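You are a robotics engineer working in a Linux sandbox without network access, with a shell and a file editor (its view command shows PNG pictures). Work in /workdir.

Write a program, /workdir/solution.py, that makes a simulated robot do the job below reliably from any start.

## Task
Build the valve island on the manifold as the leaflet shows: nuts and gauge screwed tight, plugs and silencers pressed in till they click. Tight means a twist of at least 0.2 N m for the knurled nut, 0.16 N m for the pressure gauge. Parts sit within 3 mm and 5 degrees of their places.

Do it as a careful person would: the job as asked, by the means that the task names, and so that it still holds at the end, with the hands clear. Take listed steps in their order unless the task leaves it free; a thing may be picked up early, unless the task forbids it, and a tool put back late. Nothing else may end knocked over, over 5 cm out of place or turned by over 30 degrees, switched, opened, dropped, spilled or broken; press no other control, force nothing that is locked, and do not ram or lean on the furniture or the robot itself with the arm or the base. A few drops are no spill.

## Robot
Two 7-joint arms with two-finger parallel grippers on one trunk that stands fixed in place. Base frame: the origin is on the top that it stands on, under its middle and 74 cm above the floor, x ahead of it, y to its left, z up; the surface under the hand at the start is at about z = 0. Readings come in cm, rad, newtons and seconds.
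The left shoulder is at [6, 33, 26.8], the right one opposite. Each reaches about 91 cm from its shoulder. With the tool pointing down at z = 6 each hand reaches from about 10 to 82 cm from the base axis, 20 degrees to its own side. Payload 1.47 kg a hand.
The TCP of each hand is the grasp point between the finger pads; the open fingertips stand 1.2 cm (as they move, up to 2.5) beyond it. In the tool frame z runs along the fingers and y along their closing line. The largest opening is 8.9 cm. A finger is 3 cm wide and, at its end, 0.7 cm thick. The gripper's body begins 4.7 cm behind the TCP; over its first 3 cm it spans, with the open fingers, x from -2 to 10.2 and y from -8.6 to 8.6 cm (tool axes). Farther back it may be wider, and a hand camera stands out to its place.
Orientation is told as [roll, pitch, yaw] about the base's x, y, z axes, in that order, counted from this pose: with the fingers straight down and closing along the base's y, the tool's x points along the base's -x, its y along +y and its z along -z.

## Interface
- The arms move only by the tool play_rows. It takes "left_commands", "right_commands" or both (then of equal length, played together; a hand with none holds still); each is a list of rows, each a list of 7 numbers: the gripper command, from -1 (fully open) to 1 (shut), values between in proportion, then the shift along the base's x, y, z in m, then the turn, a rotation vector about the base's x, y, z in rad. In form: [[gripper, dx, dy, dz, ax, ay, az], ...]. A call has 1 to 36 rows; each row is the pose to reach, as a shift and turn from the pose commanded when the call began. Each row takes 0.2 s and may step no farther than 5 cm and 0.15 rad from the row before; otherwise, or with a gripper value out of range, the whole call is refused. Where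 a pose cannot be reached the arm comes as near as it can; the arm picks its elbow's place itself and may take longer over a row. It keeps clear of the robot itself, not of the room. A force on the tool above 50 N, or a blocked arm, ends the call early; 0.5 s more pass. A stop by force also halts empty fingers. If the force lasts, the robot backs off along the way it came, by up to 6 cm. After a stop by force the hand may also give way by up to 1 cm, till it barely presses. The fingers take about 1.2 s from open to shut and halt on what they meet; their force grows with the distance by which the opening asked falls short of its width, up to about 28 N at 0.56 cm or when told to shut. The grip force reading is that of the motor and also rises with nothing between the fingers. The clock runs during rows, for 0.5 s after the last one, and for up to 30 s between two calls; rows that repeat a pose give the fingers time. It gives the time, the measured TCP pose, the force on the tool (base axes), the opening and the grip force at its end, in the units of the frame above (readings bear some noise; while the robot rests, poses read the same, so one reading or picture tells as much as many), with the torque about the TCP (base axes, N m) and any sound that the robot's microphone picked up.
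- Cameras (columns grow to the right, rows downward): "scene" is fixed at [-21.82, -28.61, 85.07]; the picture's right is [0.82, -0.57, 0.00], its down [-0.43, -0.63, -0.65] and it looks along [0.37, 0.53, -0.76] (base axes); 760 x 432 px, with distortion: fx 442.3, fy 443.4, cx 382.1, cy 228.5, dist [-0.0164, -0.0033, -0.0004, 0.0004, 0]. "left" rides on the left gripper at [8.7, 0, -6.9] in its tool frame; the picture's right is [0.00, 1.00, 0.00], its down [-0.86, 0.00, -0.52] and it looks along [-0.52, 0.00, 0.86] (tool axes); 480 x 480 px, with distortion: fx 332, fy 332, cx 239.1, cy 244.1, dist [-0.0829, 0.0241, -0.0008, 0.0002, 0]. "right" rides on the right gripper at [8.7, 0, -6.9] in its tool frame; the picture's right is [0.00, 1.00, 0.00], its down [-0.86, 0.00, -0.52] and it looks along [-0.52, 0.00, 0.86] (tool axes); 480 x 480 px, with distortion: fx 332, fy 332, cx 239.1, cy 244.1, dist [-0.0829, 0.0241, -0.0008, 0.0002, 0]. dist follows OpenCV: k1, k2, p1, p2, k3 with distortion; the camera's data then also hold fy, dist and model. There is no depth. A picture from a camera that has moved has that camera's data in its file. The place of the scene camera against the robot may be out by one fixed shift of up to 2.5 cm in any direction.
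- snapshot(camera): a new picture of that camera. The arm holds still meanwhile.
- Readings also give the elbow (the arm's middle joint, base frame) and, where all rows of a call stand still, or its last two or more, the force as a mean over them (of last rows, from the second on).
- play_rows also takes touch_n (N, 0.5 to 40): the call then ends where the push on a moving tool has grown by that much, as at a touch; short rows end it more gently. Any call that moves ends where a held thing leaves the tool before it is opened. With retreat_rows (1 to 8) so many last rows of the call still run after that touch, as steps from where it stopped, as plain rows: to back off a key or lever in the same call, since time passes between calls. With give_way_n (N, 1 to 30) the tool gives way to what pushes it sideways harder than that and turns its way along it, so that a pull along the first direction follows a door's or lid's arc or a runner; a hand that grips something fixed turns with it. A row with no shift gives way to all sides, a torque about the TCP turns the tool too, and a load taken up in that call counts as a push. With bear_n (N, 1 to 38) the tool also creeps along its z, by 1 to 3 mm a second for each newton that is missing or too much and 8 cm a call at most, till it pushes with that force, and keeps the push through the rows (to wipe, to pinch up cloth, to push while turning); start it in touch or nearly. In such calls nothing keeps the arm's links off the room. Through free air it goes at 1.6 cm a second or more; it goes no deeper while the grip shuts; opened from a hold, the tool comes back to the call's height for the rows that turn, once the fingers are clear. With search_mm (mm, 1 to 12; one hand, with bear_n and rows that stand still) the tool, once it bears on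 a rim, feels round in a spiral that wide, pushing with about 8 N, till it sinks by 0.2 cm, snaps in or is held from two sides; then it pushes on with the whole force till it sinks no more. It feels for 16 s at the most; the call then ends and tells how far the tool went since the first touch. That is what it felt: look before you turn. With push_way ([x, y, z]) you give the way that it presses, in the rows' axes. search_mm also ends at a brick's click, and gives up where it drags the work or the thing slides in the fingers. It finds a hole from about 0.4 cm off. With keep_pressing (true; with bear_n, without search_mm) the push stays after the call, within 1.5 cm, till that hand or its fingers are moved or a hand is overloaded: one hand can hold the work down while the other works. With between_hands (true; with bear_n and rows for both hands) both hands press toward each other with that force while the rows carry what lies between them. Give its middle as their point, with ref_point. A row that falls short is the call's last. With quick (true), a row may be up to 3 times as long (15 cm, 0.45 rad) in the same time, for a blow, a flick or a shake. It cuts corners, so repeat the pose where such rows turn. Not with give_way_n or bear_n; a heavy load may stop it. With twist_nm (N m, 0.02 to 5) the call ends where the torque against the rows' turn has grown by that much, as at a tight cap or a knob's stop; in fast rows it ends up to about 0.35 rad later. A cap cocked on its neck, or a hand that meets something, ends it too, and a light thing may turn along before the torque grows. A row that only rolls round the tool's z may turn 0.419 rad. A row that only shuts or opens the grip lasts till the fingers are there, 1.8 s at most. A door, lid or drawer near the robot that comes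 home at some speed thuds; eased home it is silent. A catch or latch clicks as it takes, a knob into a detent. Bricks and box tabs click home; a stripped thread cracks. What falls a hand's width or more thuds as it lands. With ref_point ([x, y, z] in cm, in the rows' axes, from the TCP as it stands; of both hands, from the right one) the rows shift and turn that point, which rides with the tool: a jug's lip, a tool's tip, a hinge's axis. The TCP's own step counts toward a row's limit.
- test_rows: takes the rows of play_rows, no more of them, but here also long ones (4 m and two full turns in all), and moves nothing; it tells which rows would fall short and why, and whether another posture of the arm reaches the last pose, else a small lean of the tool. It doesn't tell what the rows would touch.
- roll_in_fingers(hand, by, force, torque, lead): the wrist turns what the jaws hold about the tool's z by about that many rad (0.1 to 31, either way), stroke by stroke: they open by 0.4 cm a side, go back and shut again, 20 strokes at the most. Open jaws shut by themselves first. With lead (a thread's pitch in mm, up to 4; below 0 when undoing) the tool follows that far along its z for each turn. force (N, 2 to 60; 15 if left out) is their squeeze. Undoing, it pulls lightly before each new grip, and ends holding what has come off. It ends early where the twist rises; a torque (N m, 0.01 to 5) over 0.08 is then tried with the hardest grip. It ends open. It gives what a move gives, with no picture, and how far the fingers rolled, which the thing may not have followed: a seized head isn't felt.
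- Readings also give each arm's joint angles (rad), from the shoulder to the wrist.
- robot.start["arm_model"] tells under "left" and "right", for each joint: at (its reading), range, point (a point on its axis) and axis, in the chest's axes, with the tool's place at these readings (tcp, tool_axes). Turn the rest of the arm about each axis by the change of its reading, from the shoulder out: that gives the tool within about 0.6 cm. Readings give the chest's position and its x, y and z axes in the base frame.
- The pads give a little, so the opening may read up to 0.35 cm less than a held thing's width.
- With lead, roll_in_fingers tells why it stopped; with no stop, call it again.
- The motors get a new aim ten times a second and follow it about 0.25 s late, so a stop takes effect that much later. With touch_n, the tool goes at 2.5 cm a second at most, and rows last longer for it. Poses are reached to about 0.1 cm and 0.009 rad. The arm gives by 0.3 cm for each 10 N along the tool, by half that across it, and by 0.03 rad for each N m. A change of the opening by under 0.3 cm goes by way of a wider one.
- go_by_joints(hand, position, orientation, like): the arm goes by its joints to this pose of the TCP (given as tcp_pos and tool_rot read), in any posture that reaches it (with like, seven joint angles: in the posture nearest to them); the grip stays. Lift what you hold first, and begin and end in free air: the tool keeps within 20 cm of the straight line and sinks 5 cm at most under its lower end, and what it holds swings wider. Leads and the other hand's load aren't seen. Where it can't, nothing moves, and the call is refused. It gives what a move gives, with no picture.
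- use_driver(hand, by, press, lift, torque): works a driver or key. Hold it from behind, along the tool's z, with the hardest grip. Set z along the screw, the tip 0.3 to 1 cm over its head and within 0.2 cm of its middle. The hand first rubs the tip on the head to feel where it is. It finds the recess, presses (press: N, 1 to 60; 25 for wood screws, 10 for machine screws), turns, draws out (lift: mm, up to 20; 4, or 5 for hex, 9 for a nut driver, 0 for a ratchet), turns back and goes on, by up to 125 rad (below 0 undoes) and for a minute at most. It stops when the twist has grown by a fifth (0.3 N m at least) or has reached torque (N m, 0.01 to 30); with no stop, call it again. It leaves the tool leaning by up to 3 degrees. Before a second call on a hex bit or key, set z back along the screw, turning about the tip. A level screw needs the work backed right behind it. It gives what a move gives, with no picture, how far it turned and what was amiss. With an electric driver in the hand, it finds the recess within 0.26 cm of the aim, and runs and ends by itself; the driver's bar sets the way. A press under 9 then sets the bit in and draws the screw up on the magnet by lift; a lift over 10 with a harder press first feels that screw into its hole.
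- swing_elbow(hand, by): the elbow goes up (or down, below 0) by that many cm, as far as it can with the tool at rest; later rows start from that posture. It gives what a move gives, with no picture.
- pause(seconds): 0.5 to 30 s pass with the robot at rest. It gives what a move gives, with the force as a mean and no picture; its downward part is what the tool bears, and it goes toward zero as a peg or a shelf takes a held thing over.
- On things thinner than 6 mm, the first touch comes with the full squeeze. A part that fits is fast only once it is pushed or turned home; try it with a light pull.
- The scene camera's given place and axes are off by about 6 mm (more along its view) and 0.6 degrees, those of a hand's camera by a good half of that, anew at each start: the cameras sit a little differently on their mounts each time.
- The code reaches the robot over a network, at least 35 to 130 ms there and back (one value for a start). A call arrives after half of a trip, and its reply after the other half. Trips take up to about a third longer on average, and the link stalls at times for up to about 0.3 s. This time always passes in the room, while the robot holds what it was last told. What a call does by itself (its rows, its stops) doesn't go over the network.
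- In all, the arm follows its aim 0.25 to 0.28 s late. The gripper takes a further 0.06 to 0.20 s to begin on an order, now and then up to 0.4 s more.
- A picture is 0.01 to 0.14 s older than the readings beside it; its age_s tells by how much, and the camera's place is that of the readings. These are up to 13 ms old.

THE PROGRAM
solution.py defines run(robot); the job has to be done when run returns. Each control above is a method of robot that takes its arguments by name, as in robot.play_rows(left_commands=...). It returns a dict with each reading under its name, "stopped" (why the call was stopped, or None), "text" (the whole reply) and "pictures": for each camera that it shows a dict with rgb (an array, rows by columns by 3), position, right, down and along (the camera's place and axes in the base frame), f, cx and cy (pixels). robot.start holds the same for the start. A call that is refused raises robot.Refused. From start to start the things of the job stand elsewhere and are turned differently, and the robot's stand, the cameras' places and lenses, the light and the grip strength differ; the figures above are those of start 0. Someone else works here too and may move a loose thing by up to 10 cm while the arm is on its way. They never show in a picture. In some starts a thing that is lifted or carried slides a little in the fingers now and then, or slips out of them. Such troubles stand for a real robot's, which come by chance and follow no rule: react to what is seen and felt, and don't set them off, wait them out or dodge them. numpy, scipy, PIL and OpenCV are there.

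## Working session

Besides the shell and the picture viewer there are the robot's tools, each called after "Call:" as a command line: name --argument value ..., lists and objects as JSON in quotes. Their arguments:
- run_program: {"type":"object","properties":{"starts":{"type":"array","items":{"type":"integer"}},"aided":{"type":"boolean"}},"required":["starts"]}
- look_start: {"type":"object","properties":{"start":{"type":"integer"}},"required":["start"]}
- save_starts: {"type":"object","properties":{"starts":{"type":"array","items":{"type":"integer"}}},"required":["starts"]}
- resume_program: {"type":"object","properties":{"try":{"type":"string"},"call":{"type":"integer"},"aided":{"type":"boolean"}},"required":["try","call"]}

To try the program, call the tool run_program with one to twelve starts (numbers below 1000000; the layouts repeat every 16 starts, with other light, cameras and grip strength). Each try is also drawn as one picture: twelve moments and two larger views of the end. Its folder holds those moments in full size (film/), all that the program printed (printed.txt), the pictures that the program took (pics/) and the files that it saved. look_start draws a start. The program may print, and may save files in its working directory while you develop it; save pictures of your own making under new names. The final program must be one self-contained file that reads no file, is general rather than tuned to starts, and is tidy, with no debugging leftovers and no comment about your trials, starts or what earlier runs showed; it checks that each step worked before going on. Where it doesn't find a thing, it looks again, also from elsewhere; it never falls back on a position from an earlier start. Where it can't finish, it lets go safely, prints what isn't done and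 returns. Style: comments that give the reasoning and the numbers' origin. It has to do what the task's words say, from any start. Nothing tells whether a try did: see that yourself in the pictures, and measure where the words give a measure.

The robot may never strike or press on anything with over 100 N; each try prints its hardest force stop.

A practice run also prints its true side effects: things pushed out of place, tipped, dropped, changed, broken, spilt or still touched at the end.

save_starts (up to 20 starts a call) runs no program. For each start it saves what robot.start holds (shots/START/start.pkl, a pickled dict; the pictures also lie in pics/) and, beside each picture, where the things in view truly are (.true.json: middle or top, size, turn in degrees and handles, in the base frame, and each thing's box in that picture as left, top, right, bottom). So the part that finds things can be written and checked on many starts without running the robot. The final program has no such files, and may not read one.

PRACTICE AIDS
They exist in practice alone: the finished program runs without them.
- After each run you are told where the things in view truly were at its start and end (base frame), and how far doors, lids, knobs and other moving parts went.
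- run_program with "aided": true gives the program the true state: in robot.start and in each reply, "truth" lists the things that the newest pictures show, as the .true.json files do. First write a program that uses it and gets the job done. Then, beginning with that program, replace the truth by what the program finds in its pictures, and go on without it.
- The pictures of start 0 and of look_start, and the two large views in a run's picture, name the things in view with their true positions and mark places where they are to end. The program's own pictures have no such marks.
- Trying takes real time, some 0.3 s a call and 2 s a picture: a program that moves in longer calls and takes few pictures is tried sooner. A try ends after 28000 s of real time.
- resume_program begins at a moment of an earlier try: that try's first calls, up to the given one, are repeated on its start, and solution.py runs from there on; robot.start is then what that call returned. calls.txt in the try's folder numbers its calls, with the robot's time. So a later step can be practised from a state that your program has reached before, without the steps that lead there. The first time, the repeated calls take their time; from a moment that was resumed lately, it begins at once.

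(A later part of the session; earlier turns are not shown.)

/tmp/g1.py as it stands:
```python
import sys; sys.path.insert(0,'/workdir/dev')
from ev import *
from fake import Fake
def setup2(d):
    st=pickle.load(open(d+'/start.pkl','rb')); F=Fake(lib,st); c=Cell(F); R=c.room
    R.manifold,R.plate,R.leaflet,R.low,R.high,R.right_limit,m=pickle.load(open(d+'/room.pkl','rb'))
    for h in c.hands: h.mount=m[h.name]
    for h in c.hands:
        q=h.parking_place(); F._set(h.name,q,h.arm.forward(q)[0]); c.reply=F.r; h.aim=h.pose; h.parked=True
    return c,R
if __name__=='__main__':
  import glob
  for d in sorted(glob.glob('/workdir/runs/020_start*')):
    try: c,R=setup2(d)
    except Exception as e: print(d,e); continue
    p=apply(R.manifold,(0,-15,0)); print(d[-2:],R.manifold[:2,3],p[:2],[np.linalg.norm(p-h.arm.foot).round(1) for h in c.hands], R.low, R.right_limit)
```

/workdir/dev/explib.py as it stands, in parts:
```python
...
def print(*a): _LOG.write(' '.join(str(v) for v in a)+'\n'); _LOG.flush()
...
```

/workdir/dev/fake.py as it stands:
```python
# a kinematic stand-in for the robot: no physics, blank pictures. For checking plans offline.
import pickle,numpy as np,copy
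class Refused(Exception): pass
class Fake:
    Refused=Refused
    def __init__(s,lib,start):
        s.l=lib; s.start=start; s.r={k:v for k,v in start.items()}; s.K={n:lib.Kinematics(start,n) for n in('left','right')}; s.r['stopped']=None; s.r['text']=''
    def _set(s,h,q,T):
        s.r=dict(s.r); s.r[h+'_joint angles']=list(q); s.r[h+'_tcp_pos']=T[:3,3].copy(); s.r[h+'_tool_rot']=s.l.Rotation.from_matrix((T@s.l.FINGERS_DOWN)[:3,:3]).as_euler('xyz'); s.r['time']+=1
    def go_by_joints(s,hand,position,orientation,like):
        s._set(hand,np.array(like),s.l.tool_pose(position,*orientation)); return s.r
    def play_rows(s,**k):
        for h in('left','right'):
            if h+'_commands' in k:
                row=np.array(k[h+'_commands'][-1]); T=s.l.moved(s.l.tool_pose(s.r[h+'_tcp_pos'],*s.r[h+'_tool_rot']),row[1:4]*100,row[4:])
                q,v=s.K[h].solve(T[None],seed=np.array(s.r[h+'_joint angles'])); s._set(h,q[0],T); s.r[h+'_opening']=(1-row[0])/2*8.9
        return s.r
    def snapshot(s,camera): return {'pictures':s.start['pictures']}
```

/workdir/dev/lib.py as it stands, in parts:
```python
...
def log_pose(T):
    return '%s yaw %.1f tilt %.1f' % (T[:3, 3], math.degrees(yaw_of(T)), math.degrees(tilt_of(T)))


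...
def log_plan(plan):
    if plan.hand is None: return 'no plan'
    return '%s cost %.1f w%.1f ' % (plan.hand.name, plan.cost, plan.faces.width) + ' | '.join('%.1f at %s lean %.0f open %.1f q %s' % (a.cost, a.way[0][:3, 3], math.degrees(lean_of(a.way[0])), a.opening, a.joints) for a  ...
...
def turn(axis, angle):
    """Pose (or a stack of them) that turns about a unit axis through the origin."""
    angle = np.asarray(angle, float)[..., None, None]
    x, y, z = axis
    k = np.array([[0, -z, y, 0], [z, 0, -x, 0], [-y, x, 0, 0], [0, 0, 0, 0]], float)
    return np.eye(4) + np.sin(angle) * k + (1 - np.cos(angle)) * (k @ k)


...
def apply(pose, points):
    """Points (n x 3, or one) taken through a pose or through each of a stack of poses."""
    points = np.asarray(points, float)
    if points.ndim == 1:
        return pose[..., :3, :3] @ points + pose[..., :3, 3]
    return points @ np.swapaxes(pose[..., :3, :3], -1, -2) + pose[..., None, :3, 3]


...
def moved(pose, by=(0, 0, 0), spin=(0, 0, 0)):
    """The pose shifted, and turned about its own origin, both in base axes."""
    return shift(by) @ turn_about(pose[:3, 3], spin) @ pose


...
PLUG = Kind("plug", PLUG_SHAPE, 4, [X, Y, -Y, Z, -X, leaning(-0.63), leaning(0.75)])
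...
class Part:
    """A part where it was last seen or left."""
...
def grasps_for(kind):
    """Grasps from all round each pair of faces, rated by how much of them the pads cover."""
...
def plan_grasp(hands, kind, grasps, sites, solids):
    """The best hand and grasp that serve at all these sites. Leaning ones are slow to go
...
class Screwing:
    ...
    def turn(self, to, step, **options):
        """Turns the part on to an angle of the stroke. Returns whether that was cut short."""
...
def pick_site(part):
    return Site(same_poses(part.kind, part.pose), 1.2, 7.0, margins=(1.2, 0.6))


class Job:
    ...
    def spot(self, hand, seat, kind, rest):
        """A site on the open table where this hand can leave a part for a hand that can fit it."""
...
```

```bash
cd /workdir; export OMP_NUM_THREADS=1 OPENBLAS_NUM_THREADS=1; grep "new plug\|plan plug" runs/020_start46/log.txt | cut -c1-200 | head -30;  cat > /tmp/g4.py <<'E'
import sys; sys.path.insert(0,'/tmp')
from g1 import *
c,R=setup2('/workdir/runs/020_start46')
J=Job(c)
for s in J.seats[:15]: p=Part(s.kind,s.pose,20); p.fitted=True; s.part=p; R.parts.append(p)
seat=J.seats[15]
print(log_pose(R.plate),log_pose(R.leaflet),R.low,R.high)
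for ri in (2,3):
  for yaw in (0,1,2,3):
    T=turn(Z,yaw)@PLUG.rests[ri]; T=moved(T,((45.3,4.8,0)-apply(T,PLUG.shape.middle))*(1,1,0)); p=Part(PLUG,T,17); R.parts.append(p)
    solids=R.solids([p]); G=grasps_for(PLUG)
    print(ri,yaw,'direct',log_plan(plan_grasp(c.hands,PLUG,G,[pick_site(p),seat.site],solids))[:250])
    for k,rest in enumerate(PLUG.rests[:2]):
      for h in c.hands[:1]:
        print('   rest',k,log_plan(plan_grasp([h],PLUG,G,[pick_site(p),J.spot(h,seat,PLUG,rest)],solids))[:250])
    R.parts.remove(p)
E
python /tmp/g4.py; sed -n 1,200p dev/src/33_shapes.py | grep -n "PLUG" -A8 | head -40
```

```text
  85.1    new plug [45.12  4.85  1.1 ] 1 ] yaw 89.2 tilt 90.0 [2.62 1.   0.75] 6.63
  85.1    new plug [48.69 -5.57  1.59]   ] yaw 116.5 tilt 0.0 [2.24 1.   0.71] 6.69
  85.1    new plug [21.7   9.67  1.59]   ] yaw -50.4 tilt 0.0 [1.55 1.   0.84] 6.66
  85.1    new plug [21.14 23.72  1.59]  ] yaw -123.7 tilt 0.0 [2.1  1.   0.82] 6.59
2172.9    plan plug [48.85 -5.67  1.59] tilt 0 sharp 20 direct right cost 2.8 w2.2 0.3 at [48.61 -5.19  3.8 ] lean 0 open 3.4 q [ 0.58  0.26  0.    2.04  0.    0.84 -1.46] | 1.9 at [28.77 32.4  11.62]
2176.7    plan plug [48.85 -5.66  1.59] tilt 0 sharp 17 direct right cost 2.7 w2.2 0.0 at [48.6  -5.19  3.8 ] lean 0 open 3.4 q [ 0.58  0.26  0.    2.04  0.    0.84 -1.46] | 2.1 at [28.77 32.4  11.62]
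2190.3    plan plug [48.85 -5.66  1.59] tilt 0 sharp 17 direct right cost 2.1 w2.2 2.1 at [28.8  32.4  11.65] lean 0 open 3.0 q [ 1.24  0.92  0.    0.83 -0.    1.39  1.23]
2249.2    plan plug [21.09 23.69  1.59] tilt 0 sharp 17 direct left cost 5.3 w2.2 2.6 at [20.35 22.54  4.16] lean 30 open 3.4 q [ 1.29 -0.61  0.    2.94 -0.42  1.21 -0.63] | 1.3 at [29.62 26.8  11.98]
2249.2    plan plug [21.83  9.62  1.59] tilt 0 sharp 11 direct left cost 1.9 w2.2 0.7 at [22.47  8.91  3.8 ] lean 0 open 3.4 q [ 0.97 -0.45  0.    2.81  0.    0.78  0.13] | 0.2 at [29.2  26.8  11.62] 
2254.2    plan plug [21.77  9.67  1.59] tilt 0 sharp 17 direct left cost 1.6 w2.2 0.3 at [22.38  8.94  3.8 ] lean 0 open 3.4 q [ 0.97 -0.46  0.    2.81  0.    0.79  0.09] | 0.4 at [29.2  26.8  11.62] 
2265.1    plan plug [21.77  9.67  1.59] tilt 0 sharp 17 direct left cost 0.2 w2.2 0.2 at [29.21 26.8  11.72] lean 0 open 3.0 q [ 0.26 -0.81  0.    2.86 -0.    1.09  0.26]
2279.8    plan plug [21.09 23.69  1.59] tilt 0 sharp 17 direct left cost 5.2 w2.2 2.6 at [20.35 22.54  4.16] lean 30 open 3.4 q [ 1.29 -0.61  0.    2.94 -0.42  1.21 -0.63] | 1.3 at [29.64 21.2  11.98]
2279.8    plan plug [45.29  4.86  1.1 ] tilt 90 sharp 11 RESTAGE right cost 21.0 w3.2 0.4 at [45.28  5.4   3.05] lean 0 open 4.4 q [ 0.77  0.39  0.    1.87 -0.    0.88 -0.81] | 0.3 at [ 54.53 -18.    
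2288.8    plan plug [21.18 23.72  1.59] tilt 0 sharp 17 direct left cost 5.2 w2.2 2.4 at [20.41 22.59  4.16] lean 30 open 3.4 q [ 1.3  -0.63  0.    2.95 -0.42  1.21 -0.64] | 1.4 at [29.64 21.2  11.98]
2300.1    plan plug [21.18 23.72  1.59] tilt 0 sharp 17 direct left cost 1.4 w2.2 1.4 at [29.62 21.2  12.  ] lean 30 open 3.0 q [ 0.3  -0.14  0.    2.36  0.15  1.43  0.25]
2317.5    plan plug [45.29  4.86  1.1 ] tilt 90 sharp 11 RESTAGE left cost 20.8 w3.5 0.3 at [45.7   4.87  2.94] lean 0 open 4.7 q [0.62 0.21 0.   2.14 0.   0.79 0.63] | 0.5 at [14.29 -0.29  2.94] lean
2328.7    plan plug [45.28  4.76  1.1 ] tilt 90 sharp 17 RESTAGE left cost 20.6 w3.5 0.2 at [45.7   4.74  2.94] lean 0 open 4.7 q [0.62 0.21 0.   2.14 0.   0.79 0.59] | 0.4 at [14.29 -0.29  2.94] lean
2341.3    plan plug [45.28  4.76  1.1 ] tilt 90 sharp 17 RESTAGE left cost 18.1 w3.5 0.1 at [44.45  8.    3.01] lean 0 open 4.3 q [0.58 0.13 0.   2.24 0.   0.77 0.57]
2352.8    plan plug [44.06  8.03  1.1 ] tilt 90 sharp 5 RESTAGE left cost 28.6 w3.5 0.2 at [44.48  8.03  2.94] lean 0 open 4.7 q [ 0.58  0.13  0.    2.25 -0.    0.76  0.58] | 0.4 at [14.29 -0.29  2.94
2361.8    plan plug [43.98  8.06  1.1 ] tilt 90 sharp 20 RESTAGE left cost 28.7 w3.5 0.3 at [44.4   8.06  2.94] lean 0 open 4.7 q [ 0.58  0.13  0.    2.25 -0.    0.76  0.58] | 0.4 at [14.29 -0.29  2.9
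2372.8    plan plug [44.02  8.08  1.1 ] tilt 90 sharp 17 RESTAGE left cost 28.6 w3.5 0.2 at [44.43  8.08  2.94] lean 0 open 4.7 q [0.58 0.13 0.   2.25 0.   0.76 0.57] | 0.4 at [14.29 -0.29  2.94] lean
2384.9    plan plug [44.02  8.08  1.1 ] tilt 90 sharp 17 RESTAGE left cost 26.2 w3.5 0.2 at [44.41  8.    2.93] lean 0 open 4.3 q [0.58 0.13 0.   2.25 0.   0.76 0.58]
2395.2    plan plug [44.    7.97  1.1 ] tilt 90 sharp 5 RESTAGE left cost 36.6 w3.5 0.2 at [44.41  7.96  2.94] lean 0 open 4.7 q [ 0.58  0.13  0.    2.25 -0.    0.77  0.58] | 0.4 at [14.29 -0.29  2.94
2406.4    plan plug [44.02  7.99  1.1 ] tilt 90 sharp 19 RESTAGE left cost 36.8 w3.5 0.4 at [44.43  7.99  2.94] lean 0 open 4.7 q [0.58 0.13 0.   2.25 0.   0.76 0.58] | 0.5 at [14.41  0.    2.94] lean
2419.5    plan plug [44.06  7.98  1.1 ] tilt 90 sharp 17 RESTAGE left cost 36.6 w3.5 0.2 at [44.47  7.98  2.94] lean 0 open 4.7 q [0.58 0.13 0.   2.25 0.   0.76 0.57] | 0.4 at [14.29 -0.29  2.94] lean
2432.8    plan plug [44.06  7.98  1.1 ] tilt 90 sharp 17 RESTAGE left cost 34.2 w3.5 0.2 at [44.38  8.    2.91] lean 0 open 4.3 q [ 0.58  0.13  0.    2.25 -0.    0.76  0.58]
2443.7    plan plug [44.03  7.96  1.1 ] tilt 90 sharp 5 RESTAGE left cost 44.6 w3.5 0.2 at [44.44  7.96  2.94] lean 0 open 4.7 q [ 0.58  0.13  0.    2.25 -0.    0.77  0.58] | 0.4 at [14.29 -0.29  2.94
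2454.8    plan plug [43.96  7.93  1.1 ] tilt 90 sharp 18 RESTAGE left cost 44.7 w3.2 0.2 at [43.96  8.46  3.05] lean 0 open 4.4 q [ 0.58  0.11  0.    2.27 -0.    0.76 -0.98] | 0.3 at [14.38  0.38  3.0
2466.0    plan plug [43.96  7.98  1.1 ] tilt 90 sharp 16 RESTAGE left cost 44.6 w3.2 0.1 at [43.96  8.51  3.05] lean 0 open 4.4 q [ 0.57  0.11  0.    2.27 -0.    0.76 -0.99] | 0.3 at [14.38  0.38  3.0
2479.8    plan plug [43.96  7.98  1.1 ] tilt 90 sharp 16 RESTAGE left cost 42.2 w3.2 0.2 at [44.    8.55  2.98] lean 0 open 4.0 q [ 0.57  0.11  0.    2.28  0.    0.76 -1.  ]
[34.5  -9.43  0.  ] yaw 0.0 tilt 0.0 [54.81 30.61  0.  ] yaw -9.6 tilt 0.0 [ -4. -41.] [79. 89.]
2 0 direct left cost 9.5 w3.5 1.3 at [45.3   6.38  3.16] lean 15 open 4.7 q [ 0.49  0.09  0.    2.34  0.4   0.62 -1.39] | 4.9 at [28.29 13.54 10.99] lean 75 open 4.3 q [ 1.15  0.62  0.    1.81 -0.44  1.97 -0.29]
   rest 0 left cost 9.4 w3.5 2.4 at [45.3   6.41  3.13] lean 45 open 4.7 q [0.23 0.15 0.   2.42 1.22 0.82 0.81] | 3.8 at [15.43 -6.57  3.19] lean 45 open 4.3 q [ 0.88  0.    0.    2.59  1.16  0.88 -2.41]
   rest 1 left cost 17.8 w3.2 4.8 at [44.09  4.8   2.97] lean 45 open 3.8 q [ 0.86  0.02  0.    2.59 -1.64  0.57  2.35] | 9.4 at [16.    1.87  2.94] lean 45 open 4.0 q [ 1.59 -0.63 -0.5   3.06  2.3   0.09  0.35]
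2 1 direct right cost 9.3 w3.5 1.3 at [43.97  5.65  3.16] lean 15 open 4.7 q [ 0.91  0.35  0.    1.95 -0.35  0.84  1.72] | 4.7 at [28.29 13.54 10.99] lean 75 open 4.3 q [0.8  0.1  0.   2.64 2.25 1.04 0.32]
   rest 0 no plan
   rest 1 left cost 17.0 w3.2 4.0 at [44.65  3.78  2.97] lean 45 open 4.4 q [ 1.04  0.52  0.    1.85 -0.72  1.29  2.43] | 9.4 at [16.    1.87  2.94] lean 45 open 4.0 q [ 1.59 -0.63 -0.5   3.06  2.3   0.09  0.35]
2 2 direct left cost 12.9 w3.5 2.2 at [44.32  4.35  2.94] lean 0 open 4.1 q [ 0.64  0.19  0.    2.17  0.    0.78 -2.07] | 8.3 at [28.29 13.76 10.49] lean 90 open 4.3 q [ 1.17  0.85  0.    1.66 -0.48  2.15  2.86]
   rest 0 left cost 18.3 w3.5 4.7 at [44.08  4.24  3.43] lean 45 open 4.1 q [ 1.03  0.2   0.    2.34 -1.12  0.9   2.33] | 9.9 at [16.    2.33  2.93] lean 45 open 4.3 q [ 1.58 -0.66 -0.5   3.08  2.27  0.07  0.38]
   rest 1 no plan
2 3 direct right cost 9.2 w3.5 1.2 at [45.08  3.24  3.16] lean 15 open 4.7 q [ 0.68  0.21  0.    2.2   0.34  0.56 -1.02] | 4.7 at [28.29 13.54 10.99] lean 75 open 4.3 q [0.8  0.1  0.   2.64 2.25 1.04 0.32]
   rest 0 left cost 10.4 w3.5 1.8 at [45.11  3.44  3.22] lean 30 open 4.7 q [ 0.87  0.53  0.    1.68 -0.39  1.31 -0.66] | 5.5 at [15.5  -6.5   2.96] lean 60 open 4.3 q [ 0.7   0.2   0.    2.54  1.27  1.13 -2.7 ]
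   rest 1 no plan
3 0 direct no plan
   rest 0 left cost 10.4 w3.5 1.8 at [45.3   3.43  3.22] lean 30 open 4.7 q [ 0.85  0.59  0.    1.59 -0.34  1.38 -0.58] | 5.5 at [15.5  -6.5   2.96] lean 60 open 4.3 q [ 0.7   0.2   0.    2.54  1.27  1.13 -2.7 ]
   rest 1 left cost 17.8 w3.2 4.8 at [44.09  4.8   2.97] lean 45 open 3.8 q [ 0.86  0.02  0.    2.59 -1.64  0.57  2.35] | 9.4 at [16.    1.87  2.94] lean 45 open 4.0 q [ 1.59 -0.63 -0.5   3.06  2.3   0.09  0.35]
3 1 direct right cost 13.6 w3.5 6.2 at [47.32  3.5   2.92] lean 60 open 4.7 q [ 0.31  1.11  0.    0.98  0.75  1.8  -2.39] | 3.3 at [28.28 17.42 11.8 ] lean 30 open 4.3 q [ 1.25  0.93  0.    0.81 -0.17  1.89 -0.34]
   rest 0 left cost 11.3 w3.5 2.8 at [46.45  4.06  3.22] lean 30 open 4.1 q [0.61 0.8  0.   1.21 0.02 1.65 0.03] | 5.5 at [15.5  -6.5   2.96] lean 60 open 4.3 q [ 0.7   0.2   0.    2.54  1.27  1.13 -2.7 ]
   rest 1 left cost 17.0 w3.2 4.0 at [44.65  3.78  2.97] lean 45 open 4.4 q [ 1.04  0.52  0.    1.85 -0.72  1.29  2.43] | 9.4 at [16.    1.87  2.94] lean 45 open 4.0 q [ 1.59 -0.63 -0.5   3.06  2.3   0.09  0.35]
3 2 direct no plan
   rest 0 no plan
   rest 1 no plan
3 3 direct left cost 10.5 w3.5 2.5 at [45.6   6.92  3.13] lean 45 open 4.7 q [0.18 0.22 0.   2.31 1.08 0.93 0.79] | 4.0 at [28.28 17.63 11.55] lean 45 open 4.3 q [-0.12 -0.71  0.    2.98  0.87  1.17 -2.17]
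   rest 0 left cost 9.4 w3.5 2.4 at [45.53  6.39  3.13] lean 45 open 4.7 q [0.2  0.22 0.   2.31 1.09 0.92 0.8 ] | 3.8 at [15.43 -6.57  3.19] lean 45 open 4.3 q [ 0.88  0.    0.    2.59  1.16  0.88 -2.41]
   rest 1 no plan
117:PLUG_SHAPE = Shape(block("grey", (0, 0, 0.78), Z, 2.39, 2.4, 2.2, rounding=0.19),
118-                   block("black", (0, 0, 0.78), -Z, 0.78, 0.75, 1.15),
119-                   rod("black", (-1.2, 0, 2.0), -X, 1.07, 1.39, sides=6),
120-                   rod("orange", (0, 0, 3.17), Z, 0, 0.58))
121-NUT_SHAPE = Shape(rod("steel", (0, 0, 0.5), Z, 1.1, 2.64), rod("metal", (0, 0, 0.5), -Z, 0, 2.64),
122-                  rod("steel", (0, 0, 0.5), -Z, 0.5, 1.6), rod("brass", (0, 0, 0), -Z, 0, 1.16),
123-                  *(rod(material, (0, 0, 1.6), Z, 0, diameter)
124-                    for material, diameter in (("metal", 2.64), ("brass", 1.16), ("brass", 0.82))))
125-SILENCER_SHAPE = Shape(rod("white", (0, 0, 1.73), Z, 2.45, 1.6), rod("white", (0, 0, 4.18), Z, 0.28, 1.34),
```

```bash
cd /workdir; grep -h "refused" runs/020_start47/log.txt | cut -c1-220 | head -24; grep -n "TROUBLE\|SEAT " runs/020_start47/log.txt | cut -c1-120 | head -70
```

```text
 336.1    refused left True [ 0.02 -0.12  0.04  2.53  0.    0.73  1.32] [ 1.23  0.49  0.    1.53  0.    1.13 -1.91] t["refused"])
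 339.4    refused left True [ 0.62  0.18  0.02  2.03  0.01  0.93 -0.3 ] [ 1.23  0.49  0.    1.53  0.    1.13 -1.91] t["refused"])
 341.7    refused left True [ 0.89  0.34  0.05  1.78 -0.01  1.03 -1.09] [ 1.23  0.49  0.    1.53  0.    1.13 -1.91] t["refused"])
 343.6    refused left True [ 1.04  0.42  0.05  1.65 -0.02  1.08 -1.5 ] [ 1.23  0.49  0.    1.53  0.    1.13 -1.91] t["refused"])
 345.2    refused left True [ 1.15  0.45  0.01  1.59 -0.01  1.1  -1.71] [ 1.23  0.49  0.    1.53  0.    1.13 -1.91] t["refused"])
 345.2 TROUBLE the left arm is refused its way
 345.2    refused left True [ 1.15  0.45  0.01  1.59 -0.01  1.1  -1.71] [ 0.77  0.56  0.6   1.52 -0.33  1.16 -1.71] t["refused"])
 347.9    refused left True [ 0.94  0.51  0.33  1.56 -0.18  1.13 -1.7 ] [ 0.77  0.56  0.6   1.52 -0.33  1.16 -1.71] t["refused"])
 347.9    refused left True [ 0.94  0.51  0.33  1.56 -0.18  1.13 -1.7 ] [ 0.87  0.54  0.45  1.54 -0.25  1.15 -1.71] t["refused"])
 347.9    refused left True [ 0.94  0.51  0.33  1.56 -0.18  1.13 -1.7 ] [ 0.91  0.52  0.38  1.55 -0.21  1.14 -1.71] t["refused"])
 347.9 TROUBLE the left arm is refused its way
 351.4    refused left True [ 0.67 -0.1   0.51  1.6  -0.01  1.65 -1.7 ] [ 0.43  0.86  1.2   1.48 -0.81  1.36 -1.46] t["refused"])
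 354.1    refused left True [ 0.51  0.38  0.89  1.53 -0.39  1.5  -1.59] [ 0.43  0.86  1.2   1.48 -0.81  1.36 -1.46] t["refused"])
 354.1    refused left True [ 0.51  0.38  0.89  1.53 -0.39  1.5  -1.59] [ 0.47  0.62  1.05  1.51 -0.6   1.43 -1.52] t["refused"])
 356.2    refused left True [ 0.5   0.49  0.96  1.52 -0.5   1.47 -1.55] [ 0.47  0.62  1.05  1.51 -0.6   1.43 -1.52] t["refused"])
 357.7    refused left True [ 0.49  0.55  0.99  1.51 -0.54  1.44 -1.54] [ 0.47  0.62  1.05  1.51 -0.6   1.43 -1.52] t["refused"])
 357.7 TROUBLE the left arm is refused its way
 362.2    refused left True [ 0.   -0.62  0.    2.07  0.    1.69 -0.01] [ 1.69  0.56 -0.6   1.52  0.34  1.17 -2.12] t["refused"])
 365.6    refused left True [ 0.81 -0.03 -0.27  1.8   0.17  1.43 -1.06] [ 1.69  0.56 -0.6   1.52  0.34  1.17 -2.12] t["refused"])
 368.2    refused left True [ 1.29  0.27 -0.48  1.65  0.27  1.3  -1.59] [ 1.69  0.56 -0.6   1.52  0.34  1.17 -2.12] t["refused"])
 370.0    refused left True [ 1.51  0.42 -0.56  1.59  0.31  1.23 -1.87] [ 1.69  0.56 -0.6   1.52  0.34  1.17 -2.12] t["refused"])
 371.7    refused left True [ 1.54  0.47 -0.5   1.56  0.28  1.19 -1.96] [ 1.69  0.56 -0.6   1.52  0.34  1.17 -2.12] t["refused"])
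 373.2    refused left True [ 1.55  0.5  -0.47  1.54  0.26  1.17 -2.01] [ 1.69  0.56 -0.6   1.52  0.34  1.17 -2.12] t["refused"])
 373.2 TROUBLE the left arm is refused its way
101:  75.2 SEAT blue valve of station 1
118: 103.6 TROUBLE the plug is not between the fingers as it should be
136: 145.6 TROUBLE the plug is not between the fingers as it should be
209: 264.6 SEAT gold valve of station 2
244: 313.2 SEAT gold valve of station 3
275: 345.2 TROUBLE the left arm is refused its way
286: 347.9 TROUBLE the left arm is refused its way
302: 357.7 TROUBLE the left arm is refused its way
322: 373.2 TROUBLE the left arm is refused its way
330: 373.2 TROUBLE the left arm is refused its way
346: 384.7 TROUBLE the left arm is refused its way
361: 391.2 TROUBLE the left arm is refused its way
381: 405.2 TROUBLE the left arm is refused its way
445: 501.8 SEAT blue valve of station 4
481: 553.8 SEAT coil of station 1
515: 593.3 SEAT coil of station 2
552: 638.0 SEAT coil of station 3
587: 683.6 SEAT coil of station 4
619: 715.0 TROUBLE the left arm is refused its way
630: 717.5 TROUBLE the left arm is refused its way
648: 731.7 TROUBLE the left arm is refused its way
664: 741.1 TROUBLE the left arm is refused its way
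677: 748.8 TROUBLE the left arm is refused its way
694: 762.5 TROUBLE the left arm is refused its way
749: 833.8 TROUBLE the left arm is refused its way
760: 851.3 SEAT nut of station 1
827:1000.2 SEAT nut of station 2
894:1148.9 SEAT nut of station 3
978:1311.1 SEAT nut of station 4
1043:1455.9 SEAT plug of station 1
1078:1496.2 SEAT plug of station 2
1095:1518.2 TROUBLE the plug is not between the fingers as it should be
1128:1557.9 SEAT plug of station 3
1224:1676.3 TROUBLE the plug of station 3 finds no way in
1334:1810.4 TROUBLE the plug of station 3 finds no way in
1371:1856.9 SEAT plug of station 4
1407:1899.3 SEAT far silencer
1437:1936.1 SEAT near silencer
1469:1975.5 SEAT gauge
1523:2052.0 TROUBLE no hand gets at the gauge from above
1524:2052.0 TROUBLE no hand gets at the gauge from above
1525:2052.0 TROUBLE no hand gets at the gauge from above
1526:2052.0 TROUBLE no hand gets at the gauge from above
1527:2052.0 TROUBLE no hand gets at the gauge from above
1528:2052.0 TROUBLE no hand gets at the gauge from above
1529:2052.0 TROUBLE no hand gets at the gauge from above
1530:2052.0 TROUBLE no hand gets at the gauge from above
1531:2052.0 TROUBLE no hand gets at the gauge from above
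1532:2052.0 TROUBLE no hand gets at the gauge from above
1533:2052.0 TROUBLE no hand gets at the gauge from above
1534:2052.0 TROUBLE no hand gets at the gauge from above
1535:2052.0 TROUBLE no hand gets at the gauge from above
1536:2052.0 TROUBLE no hand gets at the gauge from above
1537:2052.0 TROUBLE no hand gets at the gauge from above
```

```bash
cd /workdir; grep -i "refus" runs/020_start47/calls.txt | head -5; ls runs/020_start47 | grep -v "^p[0-9]"; sed -n 244,445p runs/020_start47/log.txt | grep -v "refused" | cut -c1-250 | sed -n '14,60p;95,135p'
```

```text
calls.txt
film
film.png
log.txt
pics
printed.txt
room.pkl
solution.py
start.pkl
 332.9    gripped gold valve support 0.67 [-0.04 -0.01  0.07] [ 0.   -0.    0.01] TRUTH off [-0.04 -0.03 -0.1 ] dyaw -0.1 tilt 0.1/0
 334.7      l rows2  [43.82, 30.87, 4.43] err [-0.05  0.01  0.08] F [0.2, -0.4, -1.4] Tz 0.04 op 2.60 21.90 q3,7 0.04 1.34  
 336.1      l rows3  [43.8, 31.02, 11.43] err [-0.07  0.16  0.08] F [0.3, 0.1, -1.6] Tz 0.00 op 2.60 22.20 q3,7 0.04 1.32  
 336.1    plan gold valve [43.94 31.08  1.7 ] tilt 0 sharp 18 direct left cost 0.9 w2.6 0.9 at [ 25.98 -23.81   6.01] lean 0 open 3.4 q [ 1.23  0.49  0.    1.53  0.    1.13 -1.91]
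Refused: it found no way there; nothing moved
 339.4      l go dq 0.01 [46.12, 2.91, 15.6] err [-0.    0.02  0.02] F [0.4, 0.2, -1.3] Tz 0.02 op 2.60 21.80 q3,7 0.02 -0.30  
Refused: it found no way there; nothing moved
 341.7      l go dq 0.04 [38.82, -11.71, 16.9] err [-0.02  0.06  0.01] F [0.0, 0.6, -1.1] Tz -0.03 op 2.60 21.90 q3,7 0.05 -1.09  
Refused: it found no way there; nothing moved
 343.6      l go dq 0.05 [33.06, -18.25, 17.36] err [0.   0.01 0.  ] F [-0.5, 0.5, -2.4] Tz 0.00 op 2.60 21.70 q3,7 0.05 -1.50  
Refused: it found no way there; nothing moved
 345.2      l go dq 0.01 [29.68, -21.15, 17.57] err [0.   0.02 0.02] F [-0.3, -0.5, -1.9] Tz 0.00 op 2.60 22.10 q3,7 0.01 -1.71  
Refused: it found no way there; nothing moved
 345.2    plan gold valve [43.94 31.08  1.7 ] tilt 0 sharp 18 direct left cost 1.4 w2.6 1.4 at [ 25.98 -23.81   6.01] lean 0 open 3.4 q [ 0.77  0.56  0.6   1.52 -0.33  1.16 -1.71]
Refused: it found no way there; nothing moved
 347.9      l go dq 0.03 [27.51, -22.26, 16.52] err [ 0.06  0.03 -0.  ] F [0.1, -0.4, -2.4] Tz 0.02 op 2.60 21.60 q3,7 0.33 -1.70  
Refused: it found no way there; nothing moved
Refused: it found no way there; nothing moved
Refused: it found no way there; nothing moved
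 347.9    plan gold valve [43.94 31.08  1.7 ] tilt 0 sharp 18 direct left cost 2.7 w2.6 2.7 at [ 25.98 -23.81   6.01] lean 0 open 3.4 q [ 0.43  0.86  1.2   1.48 -0.81  1.36 -1.46]
 351.4      l go dq 0.10 [22.37, -7.5, 41.46] err [-0.    0.01  0.01] F [-0.1, -0.1, -1.0] Tz -0.05 op 2.60 21.80 q3,7 0.51 -1.70  
Refused: it found no way there; nothing moved
 354.1      l go dq 0.01 [26.61, -15.52, 28.02] err [-0.01  0.04  0.06] F [0.2, 0.4, -2.0] Tz -0.01 op 2.60 21.80 q3,7 0.89 -1.59  
Refused: it found no way there; nothing moved
Refused: it found no way there; nothing moved
 356.2      l go dq 0.02 [26.69, -17.61, 25.02] err [-0.1  -0.01  0.07] F [-2.1, 0.1, -2.1] Tz -0.02 op 2.60 21.30 q3,7 0.96 -1.55  
Refused: it found no way there; nothing moved
 357.7      l go dq 0.02 [26.75, -18.65, 23.58] err [-0.01 -0.02  0.04] F [0.1, -0.6, -2.1] Tz 0.00 op 2.60 22.10 q3,7 0.99 -1.54  
Refused: it found no way there; nothing moved
 357.7    plan gold valve [43.94 31.08  1.7 ] tilt 0 sharp 18 direct left cost 3.5 w2.6 3.5 at [ 25.98 -23.81   6.01] lean 0 open 3.4 q [ 1.69  0.56 -0.6   1.52  0.34  1.17 -2.12]
 362.2      l go dq 0.01 [33.88, 33.04, 40.88] err [-0.03  0.03  0.05] F [-0.1, -0.1, -1.1] Tz 0.02 op 2.60 22.10 q3,7 0.00 -0.01  
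Refused: it found no way there; nothing moved
 365.6      l go dq 0.03 [43.17, 5.92, 32.5] err [-0.05  0.04  0.05] F [-0.3, 0.0, -1.9] Tz -0.04 op 2.60 21.80 q3,7 -0.27 -1.06  
Refused: it found no way there; nothing moved
 368.2      l go dq 0.03 [38.17, -10.13, 25.29] err [0.03 0.03 0.01] F [0.1, -1.0, -1.9] Tz -0.03 op 2.60 21.30 q3,7 -0.48 -1.59  
Refused: it found no way there; nothing moved
 370.0      l go dq 0.04 [32.94, -17.41, 21.44] err [ 0.04  0.04 -0.02] F [0.4, 0.3, -1.7] Tz 0.02 op 2.60 21.70 q3,7 -0.56 -1.87  
Refused: it found no way there; nothing moved
 371.7      l go dq 0.07 [29.56, -20.7, 19.55] err [-0.09  0.06 -0.02] F [0.1, -0.1, -1.7] Tz 0.00 op 2.60 21.40 q3,7 -0.50 -1.96  
Refused: it found no way there; nothing moved
 373.2      l go dq 0.11 [27.9, -22.27, 18.65] err [0.03 0.05 0.02] F [0.7, 0.4, -2.4] Tz 0.01 op 2.60 21.50 q3,7 -0.47 -2.01  
Refused: it found no way there; nothing moved
 373.2    plan gold valve [43.94 31.08  1.7 ] tilt 0 sharp 18 direct left cost 5.5 w2.6 5.5 at [ 25.98 -23.81   6.01] lean 0 open 3.4 q [ 1.23  0.49  0.    1.53  0.    1.13 -1.91]
Refused: it found no way there; nothing moved
Refused: it found no way there; nothing moved
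Refused: it found no way there; nothing moved
 373.2    plan gold valve [43.94 31.08  1.7 ] tilt 0 sharp 18 direct left cost 6.6 w2.6 6.6 at [ 25.98 -23.81   6.01] lean 0 open 3.4 q [ 0.77  0.56  0.6   1.52 -0.33  1.16 -1.71]
 415.9      l rows17 {'touch_n': 2.5} [50.0, 32.18, 3.22] err [ 0.   -0.04  0.  ] F [0.0, 0.1, 0.7] Tz -0.03 op 2.60 22.30 q3,7 -0.01 -1.57 stopped in row 12 (left hand): the force on the tool changed by as much as was asked; the commanded pose now l
 417.4      l rows2  [49.99, 32.18, 3.21] err [-0.01 -0.04 -0.01] F [0.2, 0.4, -0.1] Tz 0.04 op 3.33 0.00 q3,7 -0.01 -1.57  
 418.7      l rows2  [49.95, 32.16, 4.36] err [-0.05 -0.06 -0.05] F [0.3, 0.5, 0.0] Tz -0.04 op 3.33 0.10 q3,7 -0.01 -1.56  
 420.2      l rows3  [49.95, 32.17, 11.28] err [-0.05 -0.07 -0.13] F [-0.1, 0.6, 0.3] Tz 0.01 op 3.33 0.10 q3,7 -0.00 -1.56  
 420.2    plan gold valve [50.   31.96  1.7 ] tilt 0 sharp 5 direct left cost 2.0 w2.6 0.3 at [50.   32.19  3.15] lean 0 open 3.8 q [0.02 0.07 0.   2.32 0.   0.75 1.58] | 0.5 at [ 25.99 -23.81   5.95] lean 0 open 3.4 q [ 1.23  0.49  0.    1.53 -0.   
 425.1      l go dq 0.11 [49.98, 32.19, 11.34] err [-0.02 -0.01 -0.01] F [-0.4, 0.5, -0.2] Tz 0.02 op 3.33 0.00 q3,7 -0.11 1.58  
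 426.3      l rows2  [49.98, 32.19, 11.34] err [-0.02 -0.01 -0.01] F [0.1, -0.5, 0.3] Tz 0.01 op 3.77 0.00 q3,7 -0.11 1.58  
 426.3    picture 32 left hover
 426.3    seen True sharp 18 TRUTH off [-0.01  0.01 -0.1 ] dyaw -0.3 tilt 0.1/0
 426.3    plan gold valve [49.99 32.01  1.7 ] tilt 0 sharp 18 direct left cost 1.6 w2.6 0.0 at [49.99 32.24  3.15] lean 0 open 3.8 q [0.02 0.07 0.   2.32 0.   0.75 1.58] | 0.4 at [ 25.99 -23.81   5.95] lean 0 open 3.4 q [ 1.23  0.49  0.    1.53 -0.  
 429.2      l rows1  [49.98, 32.19, 11.34] err [-0.01 -0.06 -0.01] F [-0.5, 0.7, 0.6] Tz 0.00 op 3.77 0.00 q3,7 -0.11 1.58  
 433.4      l rows14 {'touch_n': 6} [49.96, 32.33, 4.32] err [-0.03  0.09 -0.03] F [0.2, 0.4, -0.4] Tz 0.00 op 3.77 0.10 q3,7 0.01 1.59  
 435.3      l rows5 {'touch_n': 6} [49.96, 32.18, 3.14] err [-0.03 -0.06 -0.01] F [-0.4, -0.2, 0.0] Tz 0.00 op 3.77 0.20 q3,7 0.01 1.59  
 436.6      l rows2  [49.96, 32.29, 3.14] err [-0.06  0.01 -0.01] F [0.5, 0.3, 0.1] Tz -0.02 op 3.77 0.10 q3,7 0.01 1.59  
 438.5      l rows2  [49.97, 32.28, 3.14] err [-0.05 -0.   -0.01] F [0.9, 0.8, -0.6] Tz -0.01 op 2.63 21.80 q3,7 0.01 1.59  
 438.5    picture 33 left grip
 438.5    gripped gold valve support 0.77 [-0.12 -0.02  0.11] [-0.   -0.01  0.  ] TRUTH off [-0.03  0.01 -0.1 ] dyaw -0.2 tilt 0.1/0
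 440.2      l rows2  [50.0, 32.31, 4.43] err [-0.02  0.03  0.08] F [-0.4, 0.1, -2.1] Tz 0.04 op 2.63 21.70 q3,7 0.01 1.59  
 441.8      l rows3  [49.91, 32.05, 11.44] err [-0.08 -0.2   0.09] F [-0.8, 0.5, -1.2] Tz 0.02 op 2.63 22.00 q3,7 0.01 1.59  
 441.8    plan gold valve [49.99 32.01  1.7 ] tilt 0 sharp 18 direct left cost 0.4 w2.6 0.4 at [ 26.03 -23.81   5.94] lean 0 open 3.4 q [ 1.23  0.49  0.    1.53 -0.    1.12  1.23]
 445.1      l go dq 0.02 [26.08, -23.83, 17.67] err [ 0.06 -0.02  0.03] F [-0.9, -0.3, -1.6] Tz 0.01 op 2.63 22.40 q3,7 0.02 1.24  
 445.1    picture 34 left hold
 445.1    hold gold valve support 0.75 TRUTH off [ 0.01 -0.03 -0.07] dyaw 0.1 tilt 0.2/0
 449.1      l rows9 {'touch_n': 6} [26.08, -23.8, 13.34] err [ 0.05  0.01 -0.  ] F [-0.3, -0.2, -1.0] Tz 0.00 op 2.63 21.80 q3,7 0.02 1.24  
 451.4      l rows17 {'touch_n': 4} [26.03, -23.86, 12.83] err [ 0.   -0.05  0.  ] F [-0.1, 0.1, -1.7] Tz -0.03 op 2.63 22.10 q3,7 0.02 1.25 stopped in row 7 (left hand): the force on the tool changed by as much as was asked; the commanded pose now l
 451.4       height 6.89 
 452.5      l rows1  [25.98, -23.85, 13.39] err [-0.05 -0.04  0.05] F [0.8, -1.2, -2.0] Tz -0.01 op 2.63 22.20 q3,7 0.02 1.25  
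 454.2      l rows1 {'touch_n': 6} [25.75, -23.86, 13.41] err [-0.08 -0.05  0.07] F [-0.5, -0.5, -0.6] Tz 0.00 op 2.63 21.50 q3,7 0.02 1.25  
 455.4      l rows2  [25.89, -23.87, 13.31] err [ 0.   -0.1   0.02] F [-0.4, 0.9, -2.0] Tz 0.00 op 2.63 21.40 q3,7 0.03 1.24  
 456.7      l rows2  [25.9, -23.75, 13.42] err [ 0.06 -0.03  0.11] F [0.0, -0.7, -1.8] Tz 0.03 op 2.63 21.90 q3,7 0.03 1.24  
 457.9      l rows2  [25.78, -23.76, 13.35] err [-0.01  0.01  0.1 ] F [-0.9, -0.4, -1.9] Tz -0.02 op 2.63 21.60 q3,7 0.03 1.24  
 459.8      l rows17 {'touch_n': 4} [25.79, -23.82, 13.06] err [ 0.   -0.05  0.  ] F [0.3, 0.3, -0.4] Tz -0.02 op 2.63 22.60 q3,7 0.03 1.24 stopped in row 5 (left hand): the force on the tool changed by as much as was asked; the commanded pose now li
 459.8       height 7.12 
 460.8      l rows1  [25.79, -23.69, 13.45] err [ 0.    0.08 -0.01] F [0.1, 0.1, -0.6] Tz 0.04 op 2.63 22.50 q3,7 0.03 1.24  
 461.9      l rows1 {'touch_n': 6} [26.23, -23.74, 13.39] err [ 0.    0.07 -0.07] F [-0.5, 0.6, -1.7] Tz -0.01 op 2.63 21.90 q3,7 0.03 1.23  
 463.1      l rows2  [26.3, -23.79, 13.54] err [0.07 0.07 0.03] F [-0.4, 0.5, -1.3] Tz 0.02 op 2.63 21.80 q3,7 0.02 1.24  
 464.3      l rows2  [26.24, -23.81, 13.47] err [0.07 0.07 0.02] F [-1.1, 0.4, -2.2] Tz -0.02 op 2.63 21.20 q3,7 0.03 1.23  
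 466.7      l rows18 {'touch_n': 4} [26.17, -23.9, 12.94] err [-0.   -0.02  0.  ] F [-0.9, 0.5, -0.2] Tz 0.00 op 2.63 22.10 q3,7 0.03 1.24 stopped in row 8 (left hand): the force on the tool changed by as much as was asked; the commanded pose now li 
 466.7       height 7.00 
 467.7      l rows1  [26.12, -23.86, 13.4] err [-0.05  0.02 -0.06] F [0.1, -0.8, -1.4] Tz 0.01 op 2.63 22.20 q3,7 0.03 1.23  
 468.8      l rows1 {'touch_n': 6} [26.12, -23.64, 13.43] err [-0.01 -0.   -0.03] F [-0.4, -0.2, -1.9] Tz -0.01 op 2.63 21.90 q3,7 0.03 1.23  
```

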